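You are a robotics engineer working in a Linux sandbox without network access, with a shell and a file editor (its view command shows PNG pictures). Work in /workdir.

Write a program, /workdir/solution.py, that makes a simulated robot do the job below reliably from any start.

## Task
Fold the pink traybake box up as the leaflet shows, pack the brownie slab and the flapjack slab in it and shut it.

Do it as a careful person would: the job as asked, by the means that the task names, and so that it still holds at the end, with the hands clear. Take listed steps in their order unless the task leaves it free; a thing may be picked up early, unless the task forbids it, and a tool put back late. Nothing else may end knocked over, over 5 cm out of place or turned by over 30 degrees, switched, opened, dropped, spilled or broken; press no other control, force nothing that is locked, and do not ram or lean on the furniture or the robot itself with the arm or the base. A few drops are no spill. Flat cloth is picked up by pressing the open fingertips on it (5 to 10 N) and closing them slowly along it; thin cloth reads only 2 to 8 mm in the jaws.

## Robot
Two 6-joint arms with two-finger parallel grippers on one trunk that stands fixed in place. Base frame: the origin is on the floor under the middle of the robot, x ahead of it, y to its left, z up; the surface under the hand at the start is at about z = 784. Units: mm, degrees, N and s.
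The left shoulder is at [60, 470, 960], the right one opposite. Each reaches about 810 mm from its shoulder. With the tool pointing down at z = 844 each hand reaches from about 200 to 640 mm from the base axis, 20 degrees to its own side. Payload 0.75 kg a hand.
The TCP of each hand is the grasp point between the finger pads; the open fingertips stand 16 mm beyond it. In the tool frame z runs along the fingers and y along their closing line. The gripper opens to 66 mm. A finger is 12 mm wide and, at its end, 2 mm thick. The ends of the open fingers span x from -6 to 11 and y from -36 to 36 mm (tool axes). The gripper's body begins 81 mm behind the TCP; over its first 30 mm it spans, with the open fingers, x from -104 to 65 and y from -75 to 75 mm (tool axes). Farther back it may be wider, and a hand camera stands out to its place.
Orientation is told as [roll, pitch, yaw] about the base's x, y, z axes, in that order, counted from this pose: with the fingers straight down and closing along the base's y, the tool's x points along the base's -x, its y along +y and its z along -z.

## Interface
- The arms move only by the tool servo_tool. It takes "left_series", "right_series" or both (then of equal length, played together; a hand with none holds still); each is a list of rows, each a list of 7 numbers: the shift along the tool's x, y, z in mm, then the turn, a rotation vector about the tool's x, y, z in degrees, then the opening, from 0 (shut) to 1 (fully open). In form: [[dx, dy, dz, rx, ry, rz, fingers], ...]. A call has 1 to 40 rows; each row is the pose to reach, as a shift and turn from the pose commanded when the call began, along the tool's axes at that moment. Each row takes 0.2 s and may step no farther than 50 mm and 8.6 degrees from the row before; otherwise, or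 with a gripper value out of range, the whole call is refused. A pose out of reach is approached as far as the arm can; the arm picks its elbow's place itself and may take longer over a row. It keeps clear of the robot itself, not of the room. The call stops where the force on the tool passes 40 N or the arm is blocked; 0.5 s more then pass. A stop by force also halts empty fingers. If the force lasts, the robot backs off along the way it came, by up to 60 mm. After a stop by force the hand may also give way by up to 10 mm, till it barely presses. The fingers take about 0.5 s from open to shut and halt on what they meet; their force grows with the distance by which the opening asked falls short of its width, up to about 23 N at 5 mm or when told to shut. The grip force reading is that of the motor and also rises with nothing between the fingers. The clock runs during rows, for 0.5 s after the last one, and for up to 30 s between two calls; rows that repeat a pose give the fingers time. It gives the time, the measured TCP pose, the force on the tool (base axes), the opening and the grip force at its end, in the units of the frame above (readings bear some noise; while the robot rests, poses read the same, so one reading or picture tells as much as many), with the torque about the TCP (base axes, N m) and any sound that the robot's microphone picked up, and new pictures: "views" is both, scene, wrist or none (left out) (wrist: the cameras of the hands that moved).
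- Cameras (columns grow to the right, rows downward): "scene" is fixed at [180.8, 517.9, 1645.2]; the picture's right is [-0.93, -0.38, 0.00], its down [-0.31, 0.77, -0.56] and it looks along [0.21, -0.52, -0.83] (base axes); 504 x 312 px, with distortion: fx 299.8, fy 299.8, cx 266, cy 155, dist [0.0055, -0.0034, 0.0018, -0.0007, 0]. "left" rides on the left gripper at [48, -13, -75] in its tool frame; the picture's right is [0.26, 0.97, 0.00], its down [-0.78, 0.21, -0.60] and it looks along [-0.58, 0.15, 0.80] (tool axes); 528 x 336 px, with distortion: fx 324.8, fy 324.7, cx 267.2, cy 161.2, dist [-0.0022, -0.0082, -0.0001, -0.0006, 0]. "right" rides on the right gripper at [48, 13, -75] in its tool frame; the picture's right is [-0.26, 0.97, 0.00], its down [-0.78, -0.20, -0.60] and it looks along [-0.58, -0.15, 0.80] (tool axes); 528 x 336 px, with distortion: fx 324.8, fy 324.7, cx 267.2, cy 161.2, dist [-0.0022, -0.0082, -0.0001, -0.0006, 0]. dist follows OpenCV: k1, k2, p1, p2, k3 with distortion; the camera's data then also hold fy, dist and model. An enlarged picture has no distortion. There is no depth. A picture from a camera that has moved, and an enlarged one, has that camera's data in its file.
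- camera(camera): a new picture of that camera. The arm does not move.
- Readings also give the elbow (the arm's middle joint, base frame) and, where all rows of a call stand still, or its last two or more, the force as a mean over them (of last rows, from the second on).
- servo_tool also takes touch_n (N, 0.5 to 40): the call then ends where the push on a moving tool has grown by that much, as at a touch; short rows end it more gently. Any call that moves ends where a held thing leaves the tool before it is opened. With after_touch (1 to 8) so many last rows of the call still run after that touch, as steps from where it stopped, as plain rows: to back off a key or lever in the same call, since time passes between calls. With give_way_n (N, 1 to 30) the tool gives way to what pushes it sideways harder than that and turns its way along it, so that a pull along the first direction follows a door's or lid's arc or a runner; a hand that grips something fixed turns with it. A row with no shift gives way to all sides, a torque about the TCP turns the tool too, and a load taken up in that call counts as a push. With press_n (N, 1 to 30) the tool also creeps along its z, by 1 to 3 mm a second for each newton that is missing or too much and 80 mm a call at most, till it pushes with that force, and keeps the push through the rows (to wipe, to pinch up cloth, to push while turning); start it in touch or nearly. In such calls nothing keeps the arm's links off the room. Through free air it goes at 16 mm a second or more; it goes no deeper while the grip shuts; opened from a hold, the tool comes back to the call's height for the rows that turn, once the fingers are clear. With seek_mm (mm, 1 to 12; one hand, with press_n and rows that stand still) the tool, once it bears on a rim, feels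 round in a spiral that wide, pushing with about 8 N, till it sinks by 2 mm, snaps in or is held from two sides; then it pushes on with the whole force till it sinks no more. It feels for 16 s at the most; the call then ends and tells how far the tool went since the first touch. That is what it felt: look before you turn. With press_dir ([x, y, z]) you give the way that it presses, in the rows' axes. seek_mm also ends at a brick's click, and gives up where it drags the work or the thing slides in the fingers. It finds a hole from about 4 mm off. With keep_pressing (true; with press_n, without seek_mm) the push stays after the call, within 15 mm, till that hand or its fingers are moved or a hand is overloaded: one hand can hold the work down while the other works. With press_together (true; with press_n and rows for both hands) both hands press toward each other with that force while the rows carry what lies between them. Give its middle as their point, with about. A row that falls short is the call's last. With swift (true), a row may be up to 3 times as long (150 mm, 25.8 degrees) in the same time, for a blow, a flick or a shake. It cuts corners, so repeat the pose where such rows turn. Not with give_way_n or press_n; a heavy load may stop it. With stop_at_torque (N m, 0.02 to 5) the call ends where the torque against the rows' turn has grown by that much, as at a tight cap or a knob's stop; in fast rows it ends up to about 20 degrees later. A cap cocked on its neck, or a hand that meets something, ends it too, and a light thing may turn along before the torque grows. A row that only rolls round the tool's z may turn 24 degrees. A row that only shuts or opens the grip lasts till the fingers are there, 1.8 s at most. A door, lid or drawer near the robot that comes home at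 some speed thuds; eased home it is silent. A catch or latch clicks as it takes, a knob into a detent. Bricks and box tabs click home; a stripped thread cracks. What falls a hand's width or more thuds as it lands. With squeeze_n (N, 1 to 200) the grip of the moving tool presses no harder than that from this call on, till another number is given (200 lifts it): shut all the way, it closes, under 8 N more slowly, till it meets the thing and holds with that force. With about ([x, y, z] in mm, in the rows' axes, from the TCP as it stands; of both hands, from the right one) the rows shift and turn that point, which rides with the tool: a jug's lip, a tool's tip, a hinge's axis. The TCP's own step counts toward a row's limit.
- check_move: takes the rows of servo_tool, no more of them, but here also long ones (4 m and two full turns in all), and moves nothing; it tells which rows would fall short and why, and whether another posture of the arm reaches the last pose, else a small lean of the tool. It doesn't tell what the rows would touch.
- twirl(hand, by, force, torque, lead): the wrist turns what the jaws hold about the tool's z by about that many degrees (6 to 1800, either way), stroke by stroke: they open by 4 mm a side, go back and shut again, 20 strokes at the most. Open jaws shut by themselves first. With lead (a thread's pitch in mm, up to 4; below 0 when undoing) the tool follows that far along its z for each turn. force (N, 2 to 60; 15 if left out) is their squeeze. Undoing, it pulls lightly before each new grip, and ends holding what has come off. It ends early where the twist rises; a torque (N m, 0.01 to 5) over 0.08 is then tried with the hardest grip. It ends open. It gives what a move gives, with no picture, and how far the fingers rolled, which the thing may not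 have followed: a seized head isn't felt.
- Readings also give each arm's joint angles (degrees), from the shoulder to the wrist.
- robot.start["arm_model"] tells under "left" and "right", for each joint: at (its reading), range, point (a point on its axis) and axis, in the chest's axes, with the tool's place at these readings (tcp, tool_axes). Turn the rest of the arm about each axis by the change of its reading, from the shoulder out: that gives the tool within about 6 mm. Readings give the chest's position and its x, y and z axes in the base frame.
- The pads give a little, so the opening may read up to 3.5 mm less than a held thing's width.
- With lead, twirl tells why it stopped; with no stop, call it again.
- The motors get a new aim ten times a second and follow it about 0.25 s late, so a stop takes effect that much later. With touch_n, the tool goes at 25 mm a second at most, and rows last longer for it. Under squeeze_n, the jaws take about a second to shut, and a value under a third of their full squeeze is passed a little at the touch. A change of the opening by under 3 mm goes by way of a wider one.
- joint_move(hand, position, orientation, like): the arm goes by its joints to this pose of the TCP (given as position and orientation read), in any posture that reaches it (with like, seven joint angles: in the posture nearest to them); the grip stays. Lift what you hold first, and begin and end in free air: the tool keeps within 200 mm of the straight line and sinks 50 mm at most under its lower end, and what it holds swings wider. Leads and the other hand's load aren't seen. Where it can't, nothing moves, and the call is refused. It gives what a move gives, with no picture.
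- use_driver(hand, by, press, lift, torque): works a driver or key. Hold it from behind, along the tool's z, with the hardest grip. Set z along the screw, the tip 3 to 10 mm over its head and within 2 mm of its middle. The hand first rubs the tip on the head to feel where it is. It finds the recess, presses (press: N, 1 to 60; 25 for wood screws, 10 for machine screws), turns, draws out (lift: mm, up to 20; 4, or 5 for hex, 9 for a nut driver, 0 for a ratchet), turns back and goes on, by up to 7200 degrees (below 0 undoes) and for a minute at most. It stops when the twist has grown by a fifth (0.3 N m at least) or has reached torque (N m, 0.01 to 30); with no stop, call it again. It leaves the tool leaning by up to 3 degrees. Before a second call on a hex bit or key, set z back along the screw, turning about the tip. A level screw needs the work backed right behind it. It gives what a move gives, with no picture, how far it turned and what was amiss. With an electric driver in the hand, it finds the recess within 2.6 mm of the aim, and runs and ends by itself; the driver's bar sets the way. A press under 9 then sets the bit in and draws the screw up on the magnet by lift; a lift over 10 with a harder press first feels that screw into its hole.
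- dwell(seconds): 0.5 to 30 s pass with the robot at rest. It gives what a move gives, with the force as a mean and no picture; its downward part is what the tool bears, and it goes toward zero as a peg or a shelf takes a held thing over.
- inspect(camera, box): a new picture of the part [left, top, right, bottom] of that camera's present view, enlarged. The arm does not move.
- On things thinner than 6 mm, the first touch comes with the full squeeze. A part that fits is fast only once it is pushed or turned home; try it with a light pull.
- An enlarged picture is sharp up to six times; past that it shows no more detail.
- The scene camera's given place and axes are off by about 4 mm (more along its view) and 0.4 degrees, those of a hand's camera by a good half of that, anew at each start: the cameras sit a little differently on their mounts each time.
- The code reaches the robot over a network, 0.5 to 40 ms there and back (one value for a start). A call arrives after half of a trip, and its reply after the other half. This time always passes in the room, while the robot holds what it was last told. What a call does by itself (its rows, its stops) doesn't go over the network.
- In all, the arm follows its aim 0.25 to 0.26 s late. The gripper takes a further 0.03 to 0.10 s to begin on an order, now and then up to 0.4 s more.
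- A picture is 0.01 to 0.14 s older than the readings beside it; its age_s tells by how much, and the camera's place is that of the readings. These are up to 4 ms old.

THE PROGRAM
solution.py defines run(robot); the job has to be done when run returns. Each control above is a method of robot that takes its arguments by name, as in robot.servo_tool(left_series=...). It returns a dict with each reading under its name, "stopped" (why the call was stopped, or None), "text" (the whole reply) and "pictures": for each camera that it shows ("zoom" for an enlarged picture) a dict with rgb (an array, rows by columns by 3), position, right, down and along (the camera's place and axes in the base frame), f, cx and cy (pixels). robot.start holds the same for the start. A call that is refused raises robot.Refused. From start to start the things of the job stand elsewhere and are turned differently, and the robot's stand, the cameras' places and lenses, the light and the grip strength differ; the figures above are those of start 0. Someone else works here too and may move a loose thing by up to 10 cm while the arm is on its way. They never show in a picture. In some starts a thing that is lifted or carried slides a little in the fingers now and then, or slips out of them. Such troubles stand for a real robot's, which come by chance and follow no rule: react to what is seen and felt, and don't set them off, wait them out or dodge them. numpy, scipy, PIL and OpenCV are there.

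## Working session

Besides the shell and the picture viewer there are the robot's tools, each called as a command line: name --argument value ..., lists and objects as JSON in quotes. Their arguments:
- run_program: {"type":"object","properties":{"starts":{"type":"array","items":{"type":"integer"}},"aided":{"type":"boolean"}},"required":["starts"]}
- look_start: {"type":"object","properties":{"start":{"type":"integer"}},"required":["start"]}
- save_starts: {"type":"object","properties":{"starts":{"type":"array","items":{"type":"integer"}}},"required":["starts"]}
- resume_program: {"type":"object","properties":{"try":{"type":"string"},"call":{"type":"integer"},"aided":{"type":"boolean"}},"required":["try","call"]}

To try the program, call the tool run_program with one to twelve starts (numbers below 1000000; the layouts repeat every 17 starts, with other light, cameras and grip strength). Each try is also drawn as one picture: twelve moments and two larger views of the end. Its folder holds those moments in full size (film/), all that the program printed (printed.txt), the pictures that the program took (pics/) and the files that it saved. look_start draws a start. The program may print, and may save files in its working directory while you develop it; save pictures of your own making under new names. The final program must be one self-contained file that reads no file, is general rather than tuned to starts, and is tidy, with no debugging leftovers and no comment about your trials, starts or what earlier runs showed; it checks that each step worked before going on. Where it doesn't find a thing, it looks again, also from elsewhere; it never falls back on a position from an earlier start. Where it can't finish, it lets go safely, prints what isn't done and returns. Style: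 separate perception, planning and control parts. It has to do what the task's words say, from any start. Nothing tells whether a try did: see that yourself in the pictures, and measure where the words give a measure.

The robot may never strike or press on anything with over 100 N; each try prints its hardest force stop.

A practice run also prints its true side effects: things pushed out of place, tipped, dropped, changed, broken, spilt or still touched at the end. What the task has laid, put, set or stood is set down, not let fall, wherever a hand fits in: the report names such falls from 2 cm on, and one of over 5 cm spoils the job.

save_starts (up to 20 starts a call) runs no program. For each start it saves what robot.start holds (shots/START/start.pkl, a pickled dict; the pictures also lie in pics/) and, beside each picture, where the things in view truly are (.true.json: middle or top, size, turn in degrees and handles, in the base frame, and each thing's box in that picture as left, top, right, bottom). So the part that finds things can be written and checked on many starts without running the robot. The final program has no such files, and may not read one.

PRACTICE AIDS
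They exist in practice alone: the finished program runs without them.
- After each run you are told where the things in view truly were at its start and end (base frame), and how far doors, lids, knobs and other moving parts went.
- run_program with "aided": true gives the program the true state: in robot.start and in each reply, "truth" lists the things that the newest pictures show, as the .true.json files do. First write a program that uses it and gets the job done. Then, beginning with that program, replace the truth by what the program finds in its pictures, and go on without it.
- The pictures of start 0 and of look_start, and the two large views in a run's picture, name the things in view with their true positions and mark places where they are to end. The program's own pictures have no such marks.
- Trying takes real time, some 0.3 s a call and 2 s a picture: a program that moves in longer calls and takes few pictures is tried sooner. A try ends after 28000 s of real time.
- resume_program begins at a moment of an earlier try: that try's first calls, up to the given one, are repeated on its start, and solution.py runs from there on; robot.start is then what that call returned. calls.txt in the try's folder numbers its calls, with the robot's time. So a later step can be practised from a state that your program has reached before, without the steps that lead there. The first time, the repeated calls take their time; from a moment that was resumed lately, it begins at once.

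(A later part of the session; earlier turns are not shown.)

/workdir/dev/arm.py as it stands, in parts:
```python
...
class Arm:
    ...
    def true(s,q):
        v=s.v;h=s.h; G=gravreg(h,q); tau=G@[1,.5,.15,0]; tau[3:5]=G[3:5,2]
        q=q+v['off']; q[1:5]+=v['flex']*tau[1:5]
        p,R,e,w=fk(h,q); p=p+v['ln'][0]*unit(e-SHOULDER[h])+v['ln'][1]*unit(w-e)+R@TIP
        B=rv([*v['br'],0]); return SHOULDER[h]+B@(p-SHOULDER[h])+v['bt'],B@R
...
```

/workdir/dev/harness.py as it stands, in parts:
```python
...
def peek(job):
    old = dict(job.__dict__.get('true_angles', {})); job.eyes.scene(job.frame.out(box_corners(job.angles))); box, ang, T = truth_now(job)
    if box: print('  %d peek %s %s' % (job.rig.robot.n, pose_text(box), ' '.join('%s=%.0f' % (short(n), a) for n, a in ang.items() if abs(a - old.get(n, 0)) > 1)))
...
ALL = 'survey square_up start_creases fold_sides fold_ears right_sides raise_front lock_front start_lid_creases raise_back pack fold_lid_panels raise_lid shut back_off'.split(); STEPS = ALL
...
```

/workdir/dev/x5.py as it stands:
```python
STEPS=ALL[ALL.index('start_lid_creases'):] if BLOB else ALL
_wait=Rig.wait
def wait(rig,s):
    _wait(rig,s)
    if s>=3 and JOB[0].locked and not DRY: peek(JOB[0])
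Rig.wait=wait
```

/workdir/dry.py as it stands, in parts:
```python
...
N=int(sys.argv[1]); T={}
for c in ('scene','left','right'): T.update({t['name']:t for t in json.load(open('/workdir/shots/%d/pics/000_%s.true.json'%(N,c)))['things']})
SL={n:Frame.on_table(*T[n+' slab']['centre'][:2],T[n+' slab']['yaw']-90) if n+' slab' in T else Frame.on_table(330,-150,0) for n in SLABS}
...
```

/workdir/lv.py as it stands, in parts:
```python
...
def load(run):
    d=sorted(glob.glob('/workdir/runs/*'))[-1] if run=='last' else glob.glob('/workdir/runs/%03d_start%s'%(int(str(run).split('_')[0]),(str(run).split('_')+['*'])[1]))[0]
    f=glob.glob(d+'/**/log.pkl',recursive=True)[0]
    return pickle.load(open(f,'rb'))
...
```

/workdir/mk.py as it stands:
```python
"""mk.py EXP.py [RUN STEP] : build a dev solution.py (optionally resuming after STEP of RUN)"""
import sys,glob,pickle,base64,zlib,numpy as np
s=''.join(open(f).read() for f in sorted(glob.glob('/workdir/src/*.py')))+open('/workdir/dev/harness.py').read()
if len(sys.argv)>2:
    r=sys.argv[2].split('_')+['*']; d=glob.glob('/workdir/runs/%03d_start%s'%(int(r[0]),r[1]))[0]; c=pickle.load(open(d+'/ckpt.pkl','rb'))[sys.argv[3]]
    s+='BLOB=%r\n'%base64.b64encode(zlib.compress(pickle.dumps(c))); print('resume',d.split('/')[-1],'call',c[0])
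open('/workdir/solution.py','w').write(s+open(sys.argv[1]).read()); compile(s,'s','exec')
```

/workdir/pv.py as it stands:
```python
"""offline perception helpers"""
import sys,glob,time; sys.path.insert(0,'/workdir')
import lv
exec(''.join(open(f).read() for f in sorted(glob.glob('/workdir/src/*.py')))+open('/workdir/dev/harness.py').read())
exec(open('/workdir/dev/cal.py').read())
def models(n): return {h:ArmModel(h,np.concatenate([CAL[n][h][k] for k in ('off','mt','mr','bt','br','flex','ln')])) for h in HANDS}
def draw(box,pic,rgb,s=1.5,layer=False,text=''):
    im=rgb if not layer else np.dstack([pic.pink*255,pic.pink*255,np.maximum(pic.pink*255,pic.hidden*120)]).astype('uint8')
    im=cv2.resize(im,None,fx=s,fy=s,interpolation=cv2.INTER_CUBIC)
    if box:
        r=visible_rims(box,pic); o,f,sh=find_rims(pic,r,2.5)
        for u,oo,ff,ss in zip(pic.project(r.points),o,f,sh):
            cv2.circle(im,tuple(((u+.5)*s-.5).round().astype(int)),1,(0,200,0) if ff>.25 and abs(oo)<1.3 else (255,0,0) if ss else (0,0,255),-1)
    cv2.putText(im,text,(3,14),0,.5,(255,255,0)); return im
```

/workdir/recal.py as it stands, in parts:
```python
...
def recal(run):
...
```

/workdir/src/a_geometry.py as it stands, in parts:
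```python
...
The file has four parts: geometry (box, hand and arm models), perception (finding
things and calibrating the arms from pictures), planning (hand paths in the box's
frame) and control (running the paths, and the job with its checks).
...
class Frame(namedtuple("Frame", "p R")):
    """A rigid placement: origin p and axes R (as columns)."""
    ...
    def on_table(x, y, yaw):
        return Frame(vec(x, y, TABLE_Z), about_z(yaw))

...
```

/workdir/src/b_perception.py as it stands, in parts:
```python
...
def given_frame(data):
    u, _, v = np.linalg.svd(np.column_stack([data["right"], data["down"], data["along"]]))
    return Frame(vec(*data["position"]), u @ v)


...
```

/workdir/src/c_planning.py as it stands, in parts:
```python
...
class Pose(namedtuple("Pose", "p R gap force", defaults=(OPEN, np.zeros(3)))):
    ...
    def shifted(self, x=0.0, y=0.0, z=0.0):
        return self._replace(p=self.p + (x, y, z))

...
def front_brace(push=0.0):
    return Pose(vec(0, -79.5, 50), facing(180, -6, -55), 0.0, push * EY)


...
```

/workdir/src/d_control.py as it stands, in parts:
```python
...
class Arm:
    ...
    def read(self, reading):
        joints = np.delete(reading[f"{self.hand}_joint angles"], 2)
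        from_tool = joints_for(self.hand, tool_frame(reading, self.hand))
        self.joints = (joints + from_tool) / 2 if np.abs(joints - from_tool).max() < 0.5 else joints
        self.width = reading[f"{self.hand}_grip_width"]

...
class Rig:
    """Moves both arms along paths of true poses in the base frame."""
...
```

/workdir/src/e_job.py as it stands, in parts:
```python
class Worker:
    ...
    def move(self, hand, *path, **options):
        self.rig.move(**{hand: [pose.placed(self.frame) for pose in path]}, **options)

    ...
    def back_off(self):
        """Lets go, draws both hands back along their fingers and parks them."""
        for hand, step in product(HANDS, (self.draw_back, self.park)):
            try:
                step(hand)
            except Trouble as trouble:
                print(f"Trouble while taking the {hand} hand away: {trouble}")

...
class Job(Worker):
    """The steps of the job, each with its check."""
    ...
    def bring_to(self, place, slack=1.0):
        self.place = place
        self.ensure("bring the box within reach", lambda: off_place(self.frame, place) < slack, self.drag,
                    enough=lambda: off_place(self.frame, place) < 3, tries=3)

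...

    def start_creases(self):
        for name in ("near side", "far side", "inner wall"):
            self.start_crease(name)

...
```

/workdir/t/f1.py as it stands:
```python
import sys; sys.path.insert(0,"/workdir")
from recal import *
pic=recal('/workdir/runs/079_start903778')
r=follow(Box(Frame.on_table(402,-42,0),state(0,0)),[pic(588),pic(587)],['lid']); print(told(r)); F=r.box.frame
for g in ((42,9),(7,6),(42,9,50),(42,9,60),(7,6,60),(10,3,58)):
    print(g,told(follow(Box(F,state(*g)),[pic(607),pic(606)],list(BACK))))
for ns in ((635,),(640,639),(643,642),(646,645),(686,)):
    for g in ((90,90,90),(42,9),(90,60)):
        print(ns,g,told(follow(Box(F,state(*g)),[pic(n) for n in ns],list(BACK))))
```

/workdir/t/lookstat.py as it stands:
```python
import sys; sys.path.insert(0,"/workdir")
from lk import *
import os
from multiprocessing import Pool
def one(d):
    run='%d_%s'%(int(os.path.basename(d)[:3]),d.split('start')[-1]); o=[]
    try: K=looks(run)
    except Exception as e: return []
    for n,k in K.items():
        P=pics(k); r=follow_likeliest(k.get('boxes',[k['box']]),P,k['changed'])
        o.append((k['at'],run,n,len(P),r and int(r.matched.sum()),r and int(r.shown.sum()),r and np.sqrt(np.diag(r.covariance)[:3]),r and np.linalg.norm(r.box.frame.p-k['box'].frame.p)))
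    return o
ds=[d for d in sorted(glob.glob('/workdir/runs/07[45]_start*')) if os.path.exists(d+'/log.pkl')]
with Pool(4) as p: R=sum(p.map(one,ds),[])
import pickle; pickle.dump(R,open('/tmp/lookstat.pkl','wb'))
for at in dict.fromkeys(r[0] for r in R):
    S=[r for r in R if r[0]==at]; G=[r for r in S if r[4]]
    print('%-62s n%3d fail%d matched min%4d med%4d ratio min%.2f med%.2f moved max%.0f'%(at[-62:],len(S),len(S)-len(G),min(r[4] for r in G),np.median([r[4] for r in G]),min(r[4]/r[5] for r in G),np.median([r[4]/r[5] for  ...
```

View /workdir/pics/f1.png

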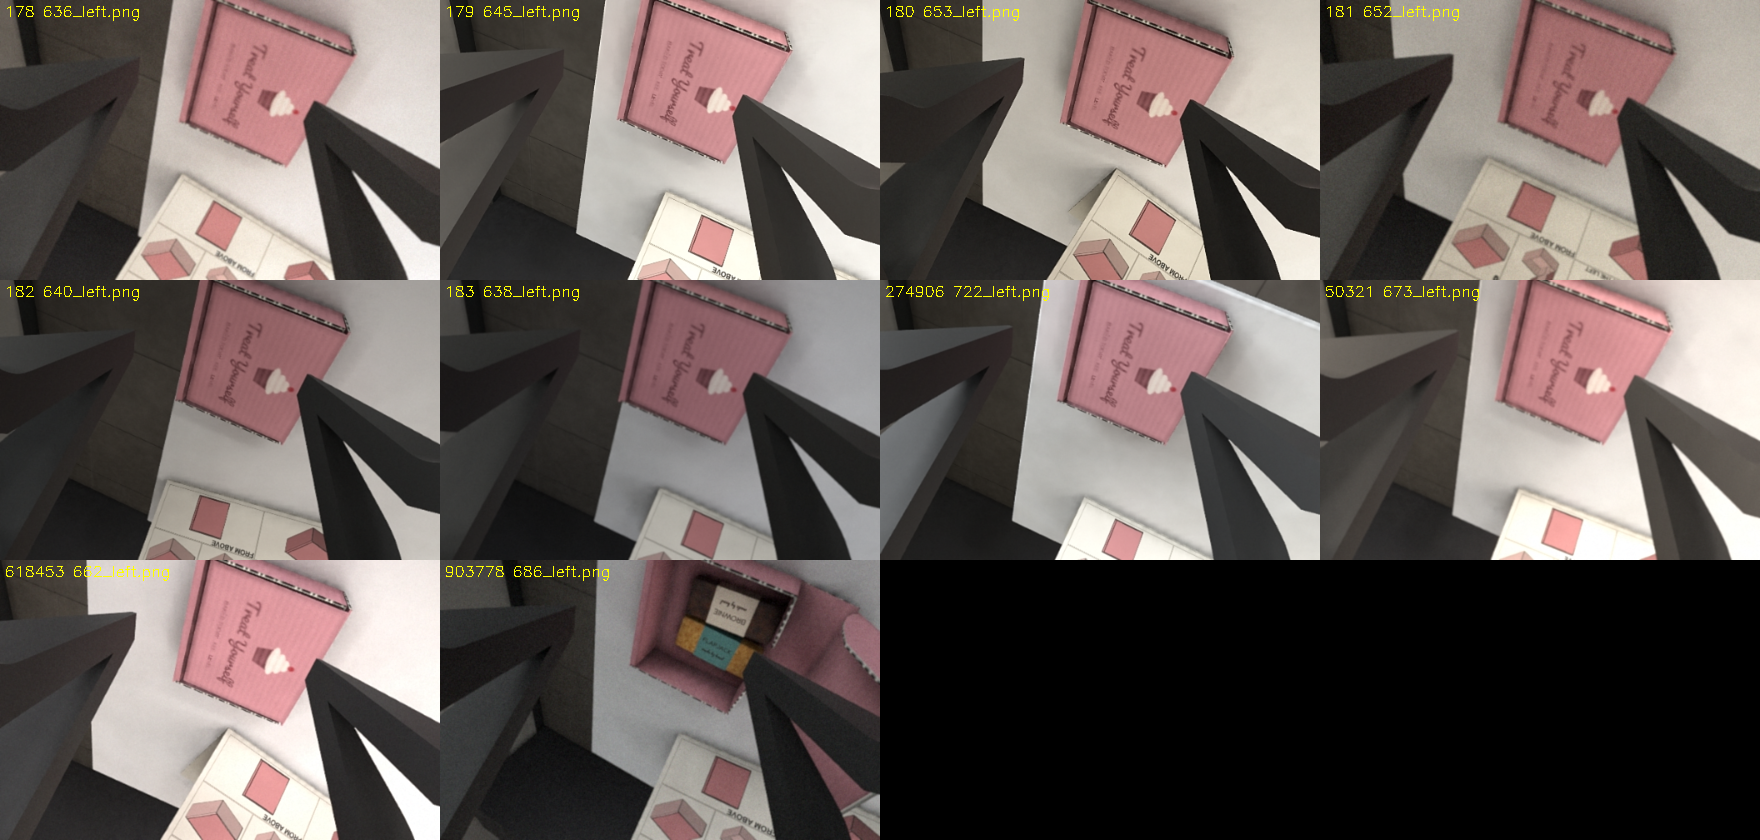

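View /workdir/pics/f2.png

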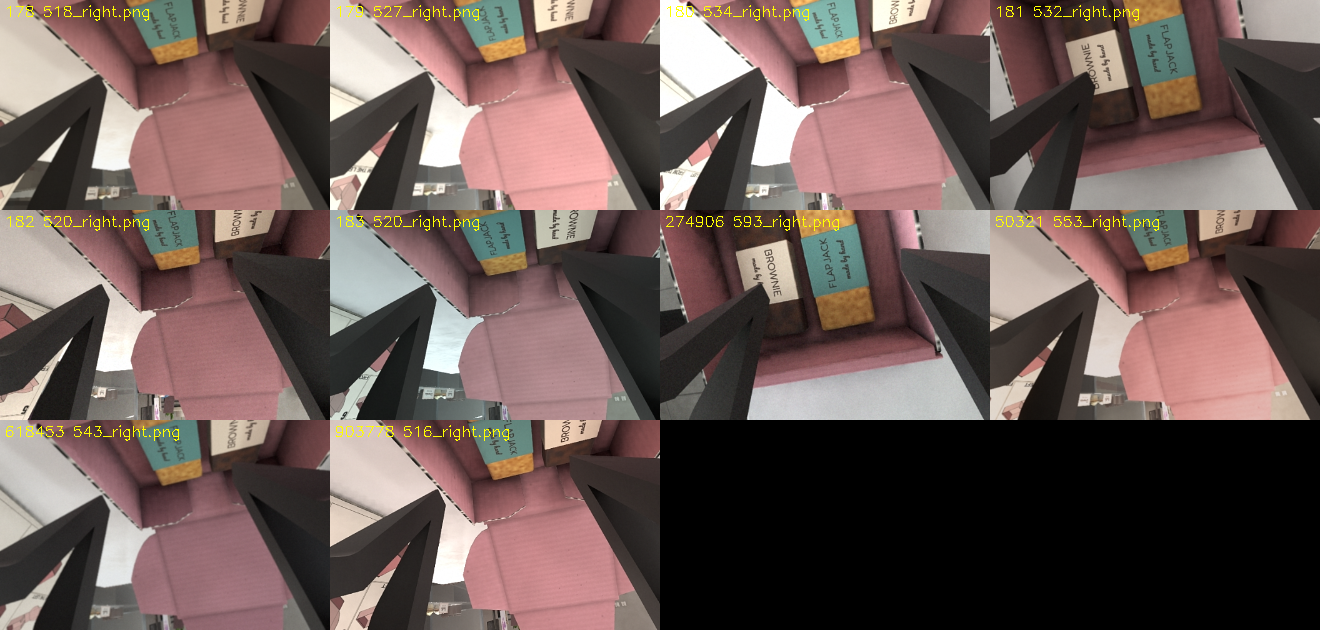

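```bash
cd /workdir; cat > dev/x6.py <<'EOF'
_wait=Rig.wait
def wait(rig,s):
    _wait(rig,s)
    if s>=5 and JOB[0].locked and not DRY: peek(JOB[0])
Rig.wait=wait
FAULTS=@@
def fault(job): return FAULTS.get(round(job.rig.robot.start['pictures']['scene']['f'],1),'')
def shove(job,dx,dy,turn_):
    f,p=job.frame,job.place
    job.bring_to(Frame.on_table(f.p[0]+dx,f.p[1]+dy,f.yaw+turn_)); job.back_off(); job.frame,job.place=f,p; print('  SHOVED')
def shove1(job):
    print('  FAULT',fault(job))
    if 'd' in fault(job): shove(job,25,-65,10)
def shove2(job):
    if 'e' in fault(job): shove(job,-25,65,-10)
def spoil(job):
    if 'a' in fault(job): job.angles.update(lid=50.,flap=-1.); job.last_seen=dict(job.angles)
    if 'b' in fault(job):
        real=Job.tuck_flap
        def once(j): Job.tuck_flap=real; j.move('right',front_brace().shifted(y=-60))
        Job.tuck_flap=once
STEPS=list(ALL); STEPS.insert(STEPS.index('shut'),spoil); STEPS.insert(STEPS.index('start_creases'),shove1); STEPS.insert(STEPS.index('pack'),shove2)
EOF
python3 - <<'EOF'
import pickle
F={}
for n,f in {0:'a',7:'a',3:'ad',13:'a',1:'b',5:'bd',12:'b',9:'e',16:'e',11:'d'}.items():
    k=round(pickle.load(open(f'/workdir/shots/{n}/start.pkl','rb'))['pictures']['scene']['f'],1); assert k not in F; F[k]=f
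s=open('/workdir/dev/x6.py').read().replace('@@',repr(F)); open('/workdir/dev/x6.py','w').write(s); print(F)
EOF
python3 mk.py dev/x5.py; python3 dry.py 5 | tail -22; python3 t/f1.py | tail -15
```

```text
   sight_from_above/hover/rise r:NS=-1
   pack_slab/set_down/carry r:FR=2 r:WT=2
   sight_from_above/hover/rise r:FR=2 r:WT=2 r:FS=-2
== fold_lid_panels 0 t878
   bring_to/drag/grip_wall r:NFE=0
   fold/hold_lid_flat/hold r:L=2
   fold_lid_panels/fold/stroke l.q4=10
   fold_lid_panels/fold/stroke l.q4=10
   fold_lid_panels/fold/stroke l.leaflet=-0
   fold_lid_panels/fold/stroke hands=11
   fold_lid_panels/fold/stroke hands=11
== raise_lid 0 t989
   raise_back/grip_wall r:NFE=0
   raise_back/square_back_ears/stroke l:NBE=-8
   raise_back/square_back_ears/stroke l:FBE=-8
   raise_back/lift_lid l:FL=-1
   raise_back/lift_lid l:FL=-4
== shut 0 t1069
   shut/lower_lid l.palmz=16
   shut/lower_lid l.palmz=16 r:FR=0
== back_off 0 t1122
== end 0 t1131
(635,) (90, 90, 90) None
(635,) (42, 9) None
(635,) (90, 60) None
(640, 639) (90, 90, 90) None
(640, 639) (42, 9) None
(640, 639) (90, 60) None
(643, 642) (90, 90, 90) None
(643, 642) (42, 9) None
(643, 642) (90, 60) None
(646, 645) (90, 90, 90) None
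(646, 645) (42, 9) ('(419 -160 -0.4)', [12, 33, 118], 358, 401, np.float64(0.89))
(646, 645) (90, 60) None
(686,) (90, 90, 90) None
(686,) (42, 9) ('(433 -113 -0.5)', [17, 39, 52], 147, 164, np.float64(0.9))
(686,) (90, 60) NoneTraceback (most recent call last):
  File "<stdin>", line 4, in <module>
AssertionError
```

```bash
cd /workdir; sed -i "s/\['f'\],1)/['position'][0],1)/" dev/x6.py; python3 - <<'EOF'
import pickle
F={}
for n,f in {0:'a',7:'a',3:'ad',13:'a',1:'b',5:'bd',12:'b',9:'e',16:'e',11:'d'}.items():
    k=round(float(pickle.load(open(f'/workdir/shots/{n}/start.pkl','rb'))['pictures']['scene']['position'][0]),1); assert k not in F; F[k]=f
s=open('/workdir/dev/x6.py').read().replace('@@',repr(F)); open('/workdir/dev/x6.py','w').write(s); print(F)
import json
for N in (3,5,11,9,16):
    T={}
    for c in ('scene','left','right'): T.update({t['name']:t for t in json.load(open('/workdir/shots/%d/pics/000_%s.true.json'%(N,c)))['things']})
    print(N,[(n,t['centre'][:2]) for n,t in T.items() if 'slab' in n or 'leaflet' in n and 'centre' in t])
EOF
OMP_NUM_THREADS=1 python3 t/lookstat.py | cut -c1-45,62-
```

```text
{180.8: 'a', 93.8: 'a', -174.9: 'ad', -162.3: 'a', 75.2: 'b', 308.7: 'bd', 198.7: 'b', -114.6: 'e', 332.0: 'e', -135.6: 'd'}
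3 [('brownie slab', [420.0, -198.0]), ('flapjack slab', [669.0, -210.0])]
5 [('brownie slab', [400.0, -236.0]), ('flapjack slab', [558.0, -186.0])]
11 [('brownie slab', [311.0, -239.0]), ('flapjack slab', [487.0, -266.0])]
9 [('flapjack slab', [616.0, -102.0])]
16 [('brownie slab', [349.0, -106.0]), ('flapjack slab', [648.0, -100.0])]
raise_back/start_crease/pinch                  n  6 fail0 matched min 283 med 317 ratio min0.82 med0.86 moved max4
raise_back/lift_back/grip_wall                 n  1 fail0 matched min 312 med 312 ratio min0.91 med0.91 moved max0
raise_back/lift_back                           n  2 fail0 matched min 352 med 422 ratio min0.90 med0.91 moved max2
pack/pack_slab/set_down                        n 38 fail0 matched min 331 med 413 ratio min0.89 med0.94 moved max6
bring_to/drag/grip_wall                        n  9 fail0 matched min 343 med 374 ratio min0.88 med0.94 moved max2
fold_lid_panels/bring_to/drag                  n  9 fail0 matched min 149 med 255 ratio min0.90 med0.92 moved max5
fold/lay_lid_flat/hold                         n  9 fail0 matched min 250 med 310 ratio min0.89 med0.91 moved max4
fold_lid_panels/fold/lay_lid_flat              n  9 fail0 matched min 248 med 287 ratio min0.91 med0.95 moved max4
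fold_lid_panels/fold/check_crease              n 27 fail0 matched min 180 med 334 ratio min0.80 med0.92 moved max2
raise_lid                                      n  2 fail0 matched min 199 med 313 ratio min0.94 med0.95 moved max4
raise_lid/grip_wall                            n  1 fail0 matched min 455 med 455 ratio min0.92 med0.92 moved max1
shut/lower_lid                                 n 11 fail0 matched min 147 med 217 ratio min0.82 med0.93 moved max3
shut/press_lid                                 n 11 fail0 matched min 357 med 403 ratio min0.82 med0.94 moved max5
bring_to/drag/hold                             n 19 fail0 matched min 266 med 371 ratio min0.77 med0.84 moved max2
square_up/bring_to/drag                        n 10 fail0 matched min 170 med 282 ratio min0.70 med0.82 moved max17
start_creases/start_crease/pinch               n 48 fail0 matched min 196 med 334 ratio min0.71 med0.81 moved max2
fold_sides/fold/hold                           n  8 fail0 matched min 455 med 501 ratio min0.76 med0.81 moved max2
fold_sides/fold/check_crease                   n 16 fail0 matched min 287 med 373 ratio min0.85 med0.90 moved max6
fold_ears/fold/check_crease                    n 32 fail0 matched min 403 med 492 ratio min0.89 med0.92 moved max2
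fold_ears/fold/hold                            n 16 fail0 matched min 500 med 590 ratio min0.89 med0.93 moved max2
right_sides                                    n  8 fail0 matched min 458 med 524 ratio min0.91 med0.92 moved max2
raise_front/hold                               n  8 fail0 matched min 292 med 367 ratio min0.91 med0.94 moved max1
raise_front                                    n  8 fail0 matched min 286 med 360 ratio min0.89 med0.94 moved max2
lock_front/bring_to/drag                       n 11 fail0 matched min 207 med 264 ratio min0.85 med0.91 moved max31
lock_tabs/roll_front/hold                      n  8 fail0 matched min 282 med 354 ratio min0.88 med0.91 moved max2
lock_front/lock_tabs/look_at_front             n 16 fail0 matched min 293 med 351 ratio min0.90 med0.93 moved max2
start_lid_creases/start_crease/pinch           n 48 fail0 matched min 176 med 340 ratio min0.88 med0.93 moved max3
raise_back/grip_wall                           n 16 fail0 matched min 207 med 287 ratio min0.88 med0.93 moved max2
raise_back/square_back_ears                    n 16 fail0 matched min 359 med 414 ratio min0.87 med0.92 moved max2
raise_back                                     n 16 fail0 matched min  67 med 320 ratio min0.86 med0.93 moved max3
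raise_back/lift_lid                            n  8 fail0 matched min 233 med 298 ratio min0.91 med0.93 moved max2
pack                                           n  2 fail0 matched min 483 med 489 ratio min0.90 med0.90 moved max0
```

```bash
cd /workdir; python3 mk.py dev/x6.py; grep -n '^FAULTS' solution.py; python3 dry.py 5 | tail -2
```

```text
2256:FAULTS={180.8: 'a', 93.8: 'a', -174.9: 'ad', -162.3: 'a', 75.2: 'b', 308.7: 'bd', 198.7: 'b', -114.6: 'e', 332.0: 'e', -135.6: 'd'}
== back_off 0 t1153
== end 0 t1161
```

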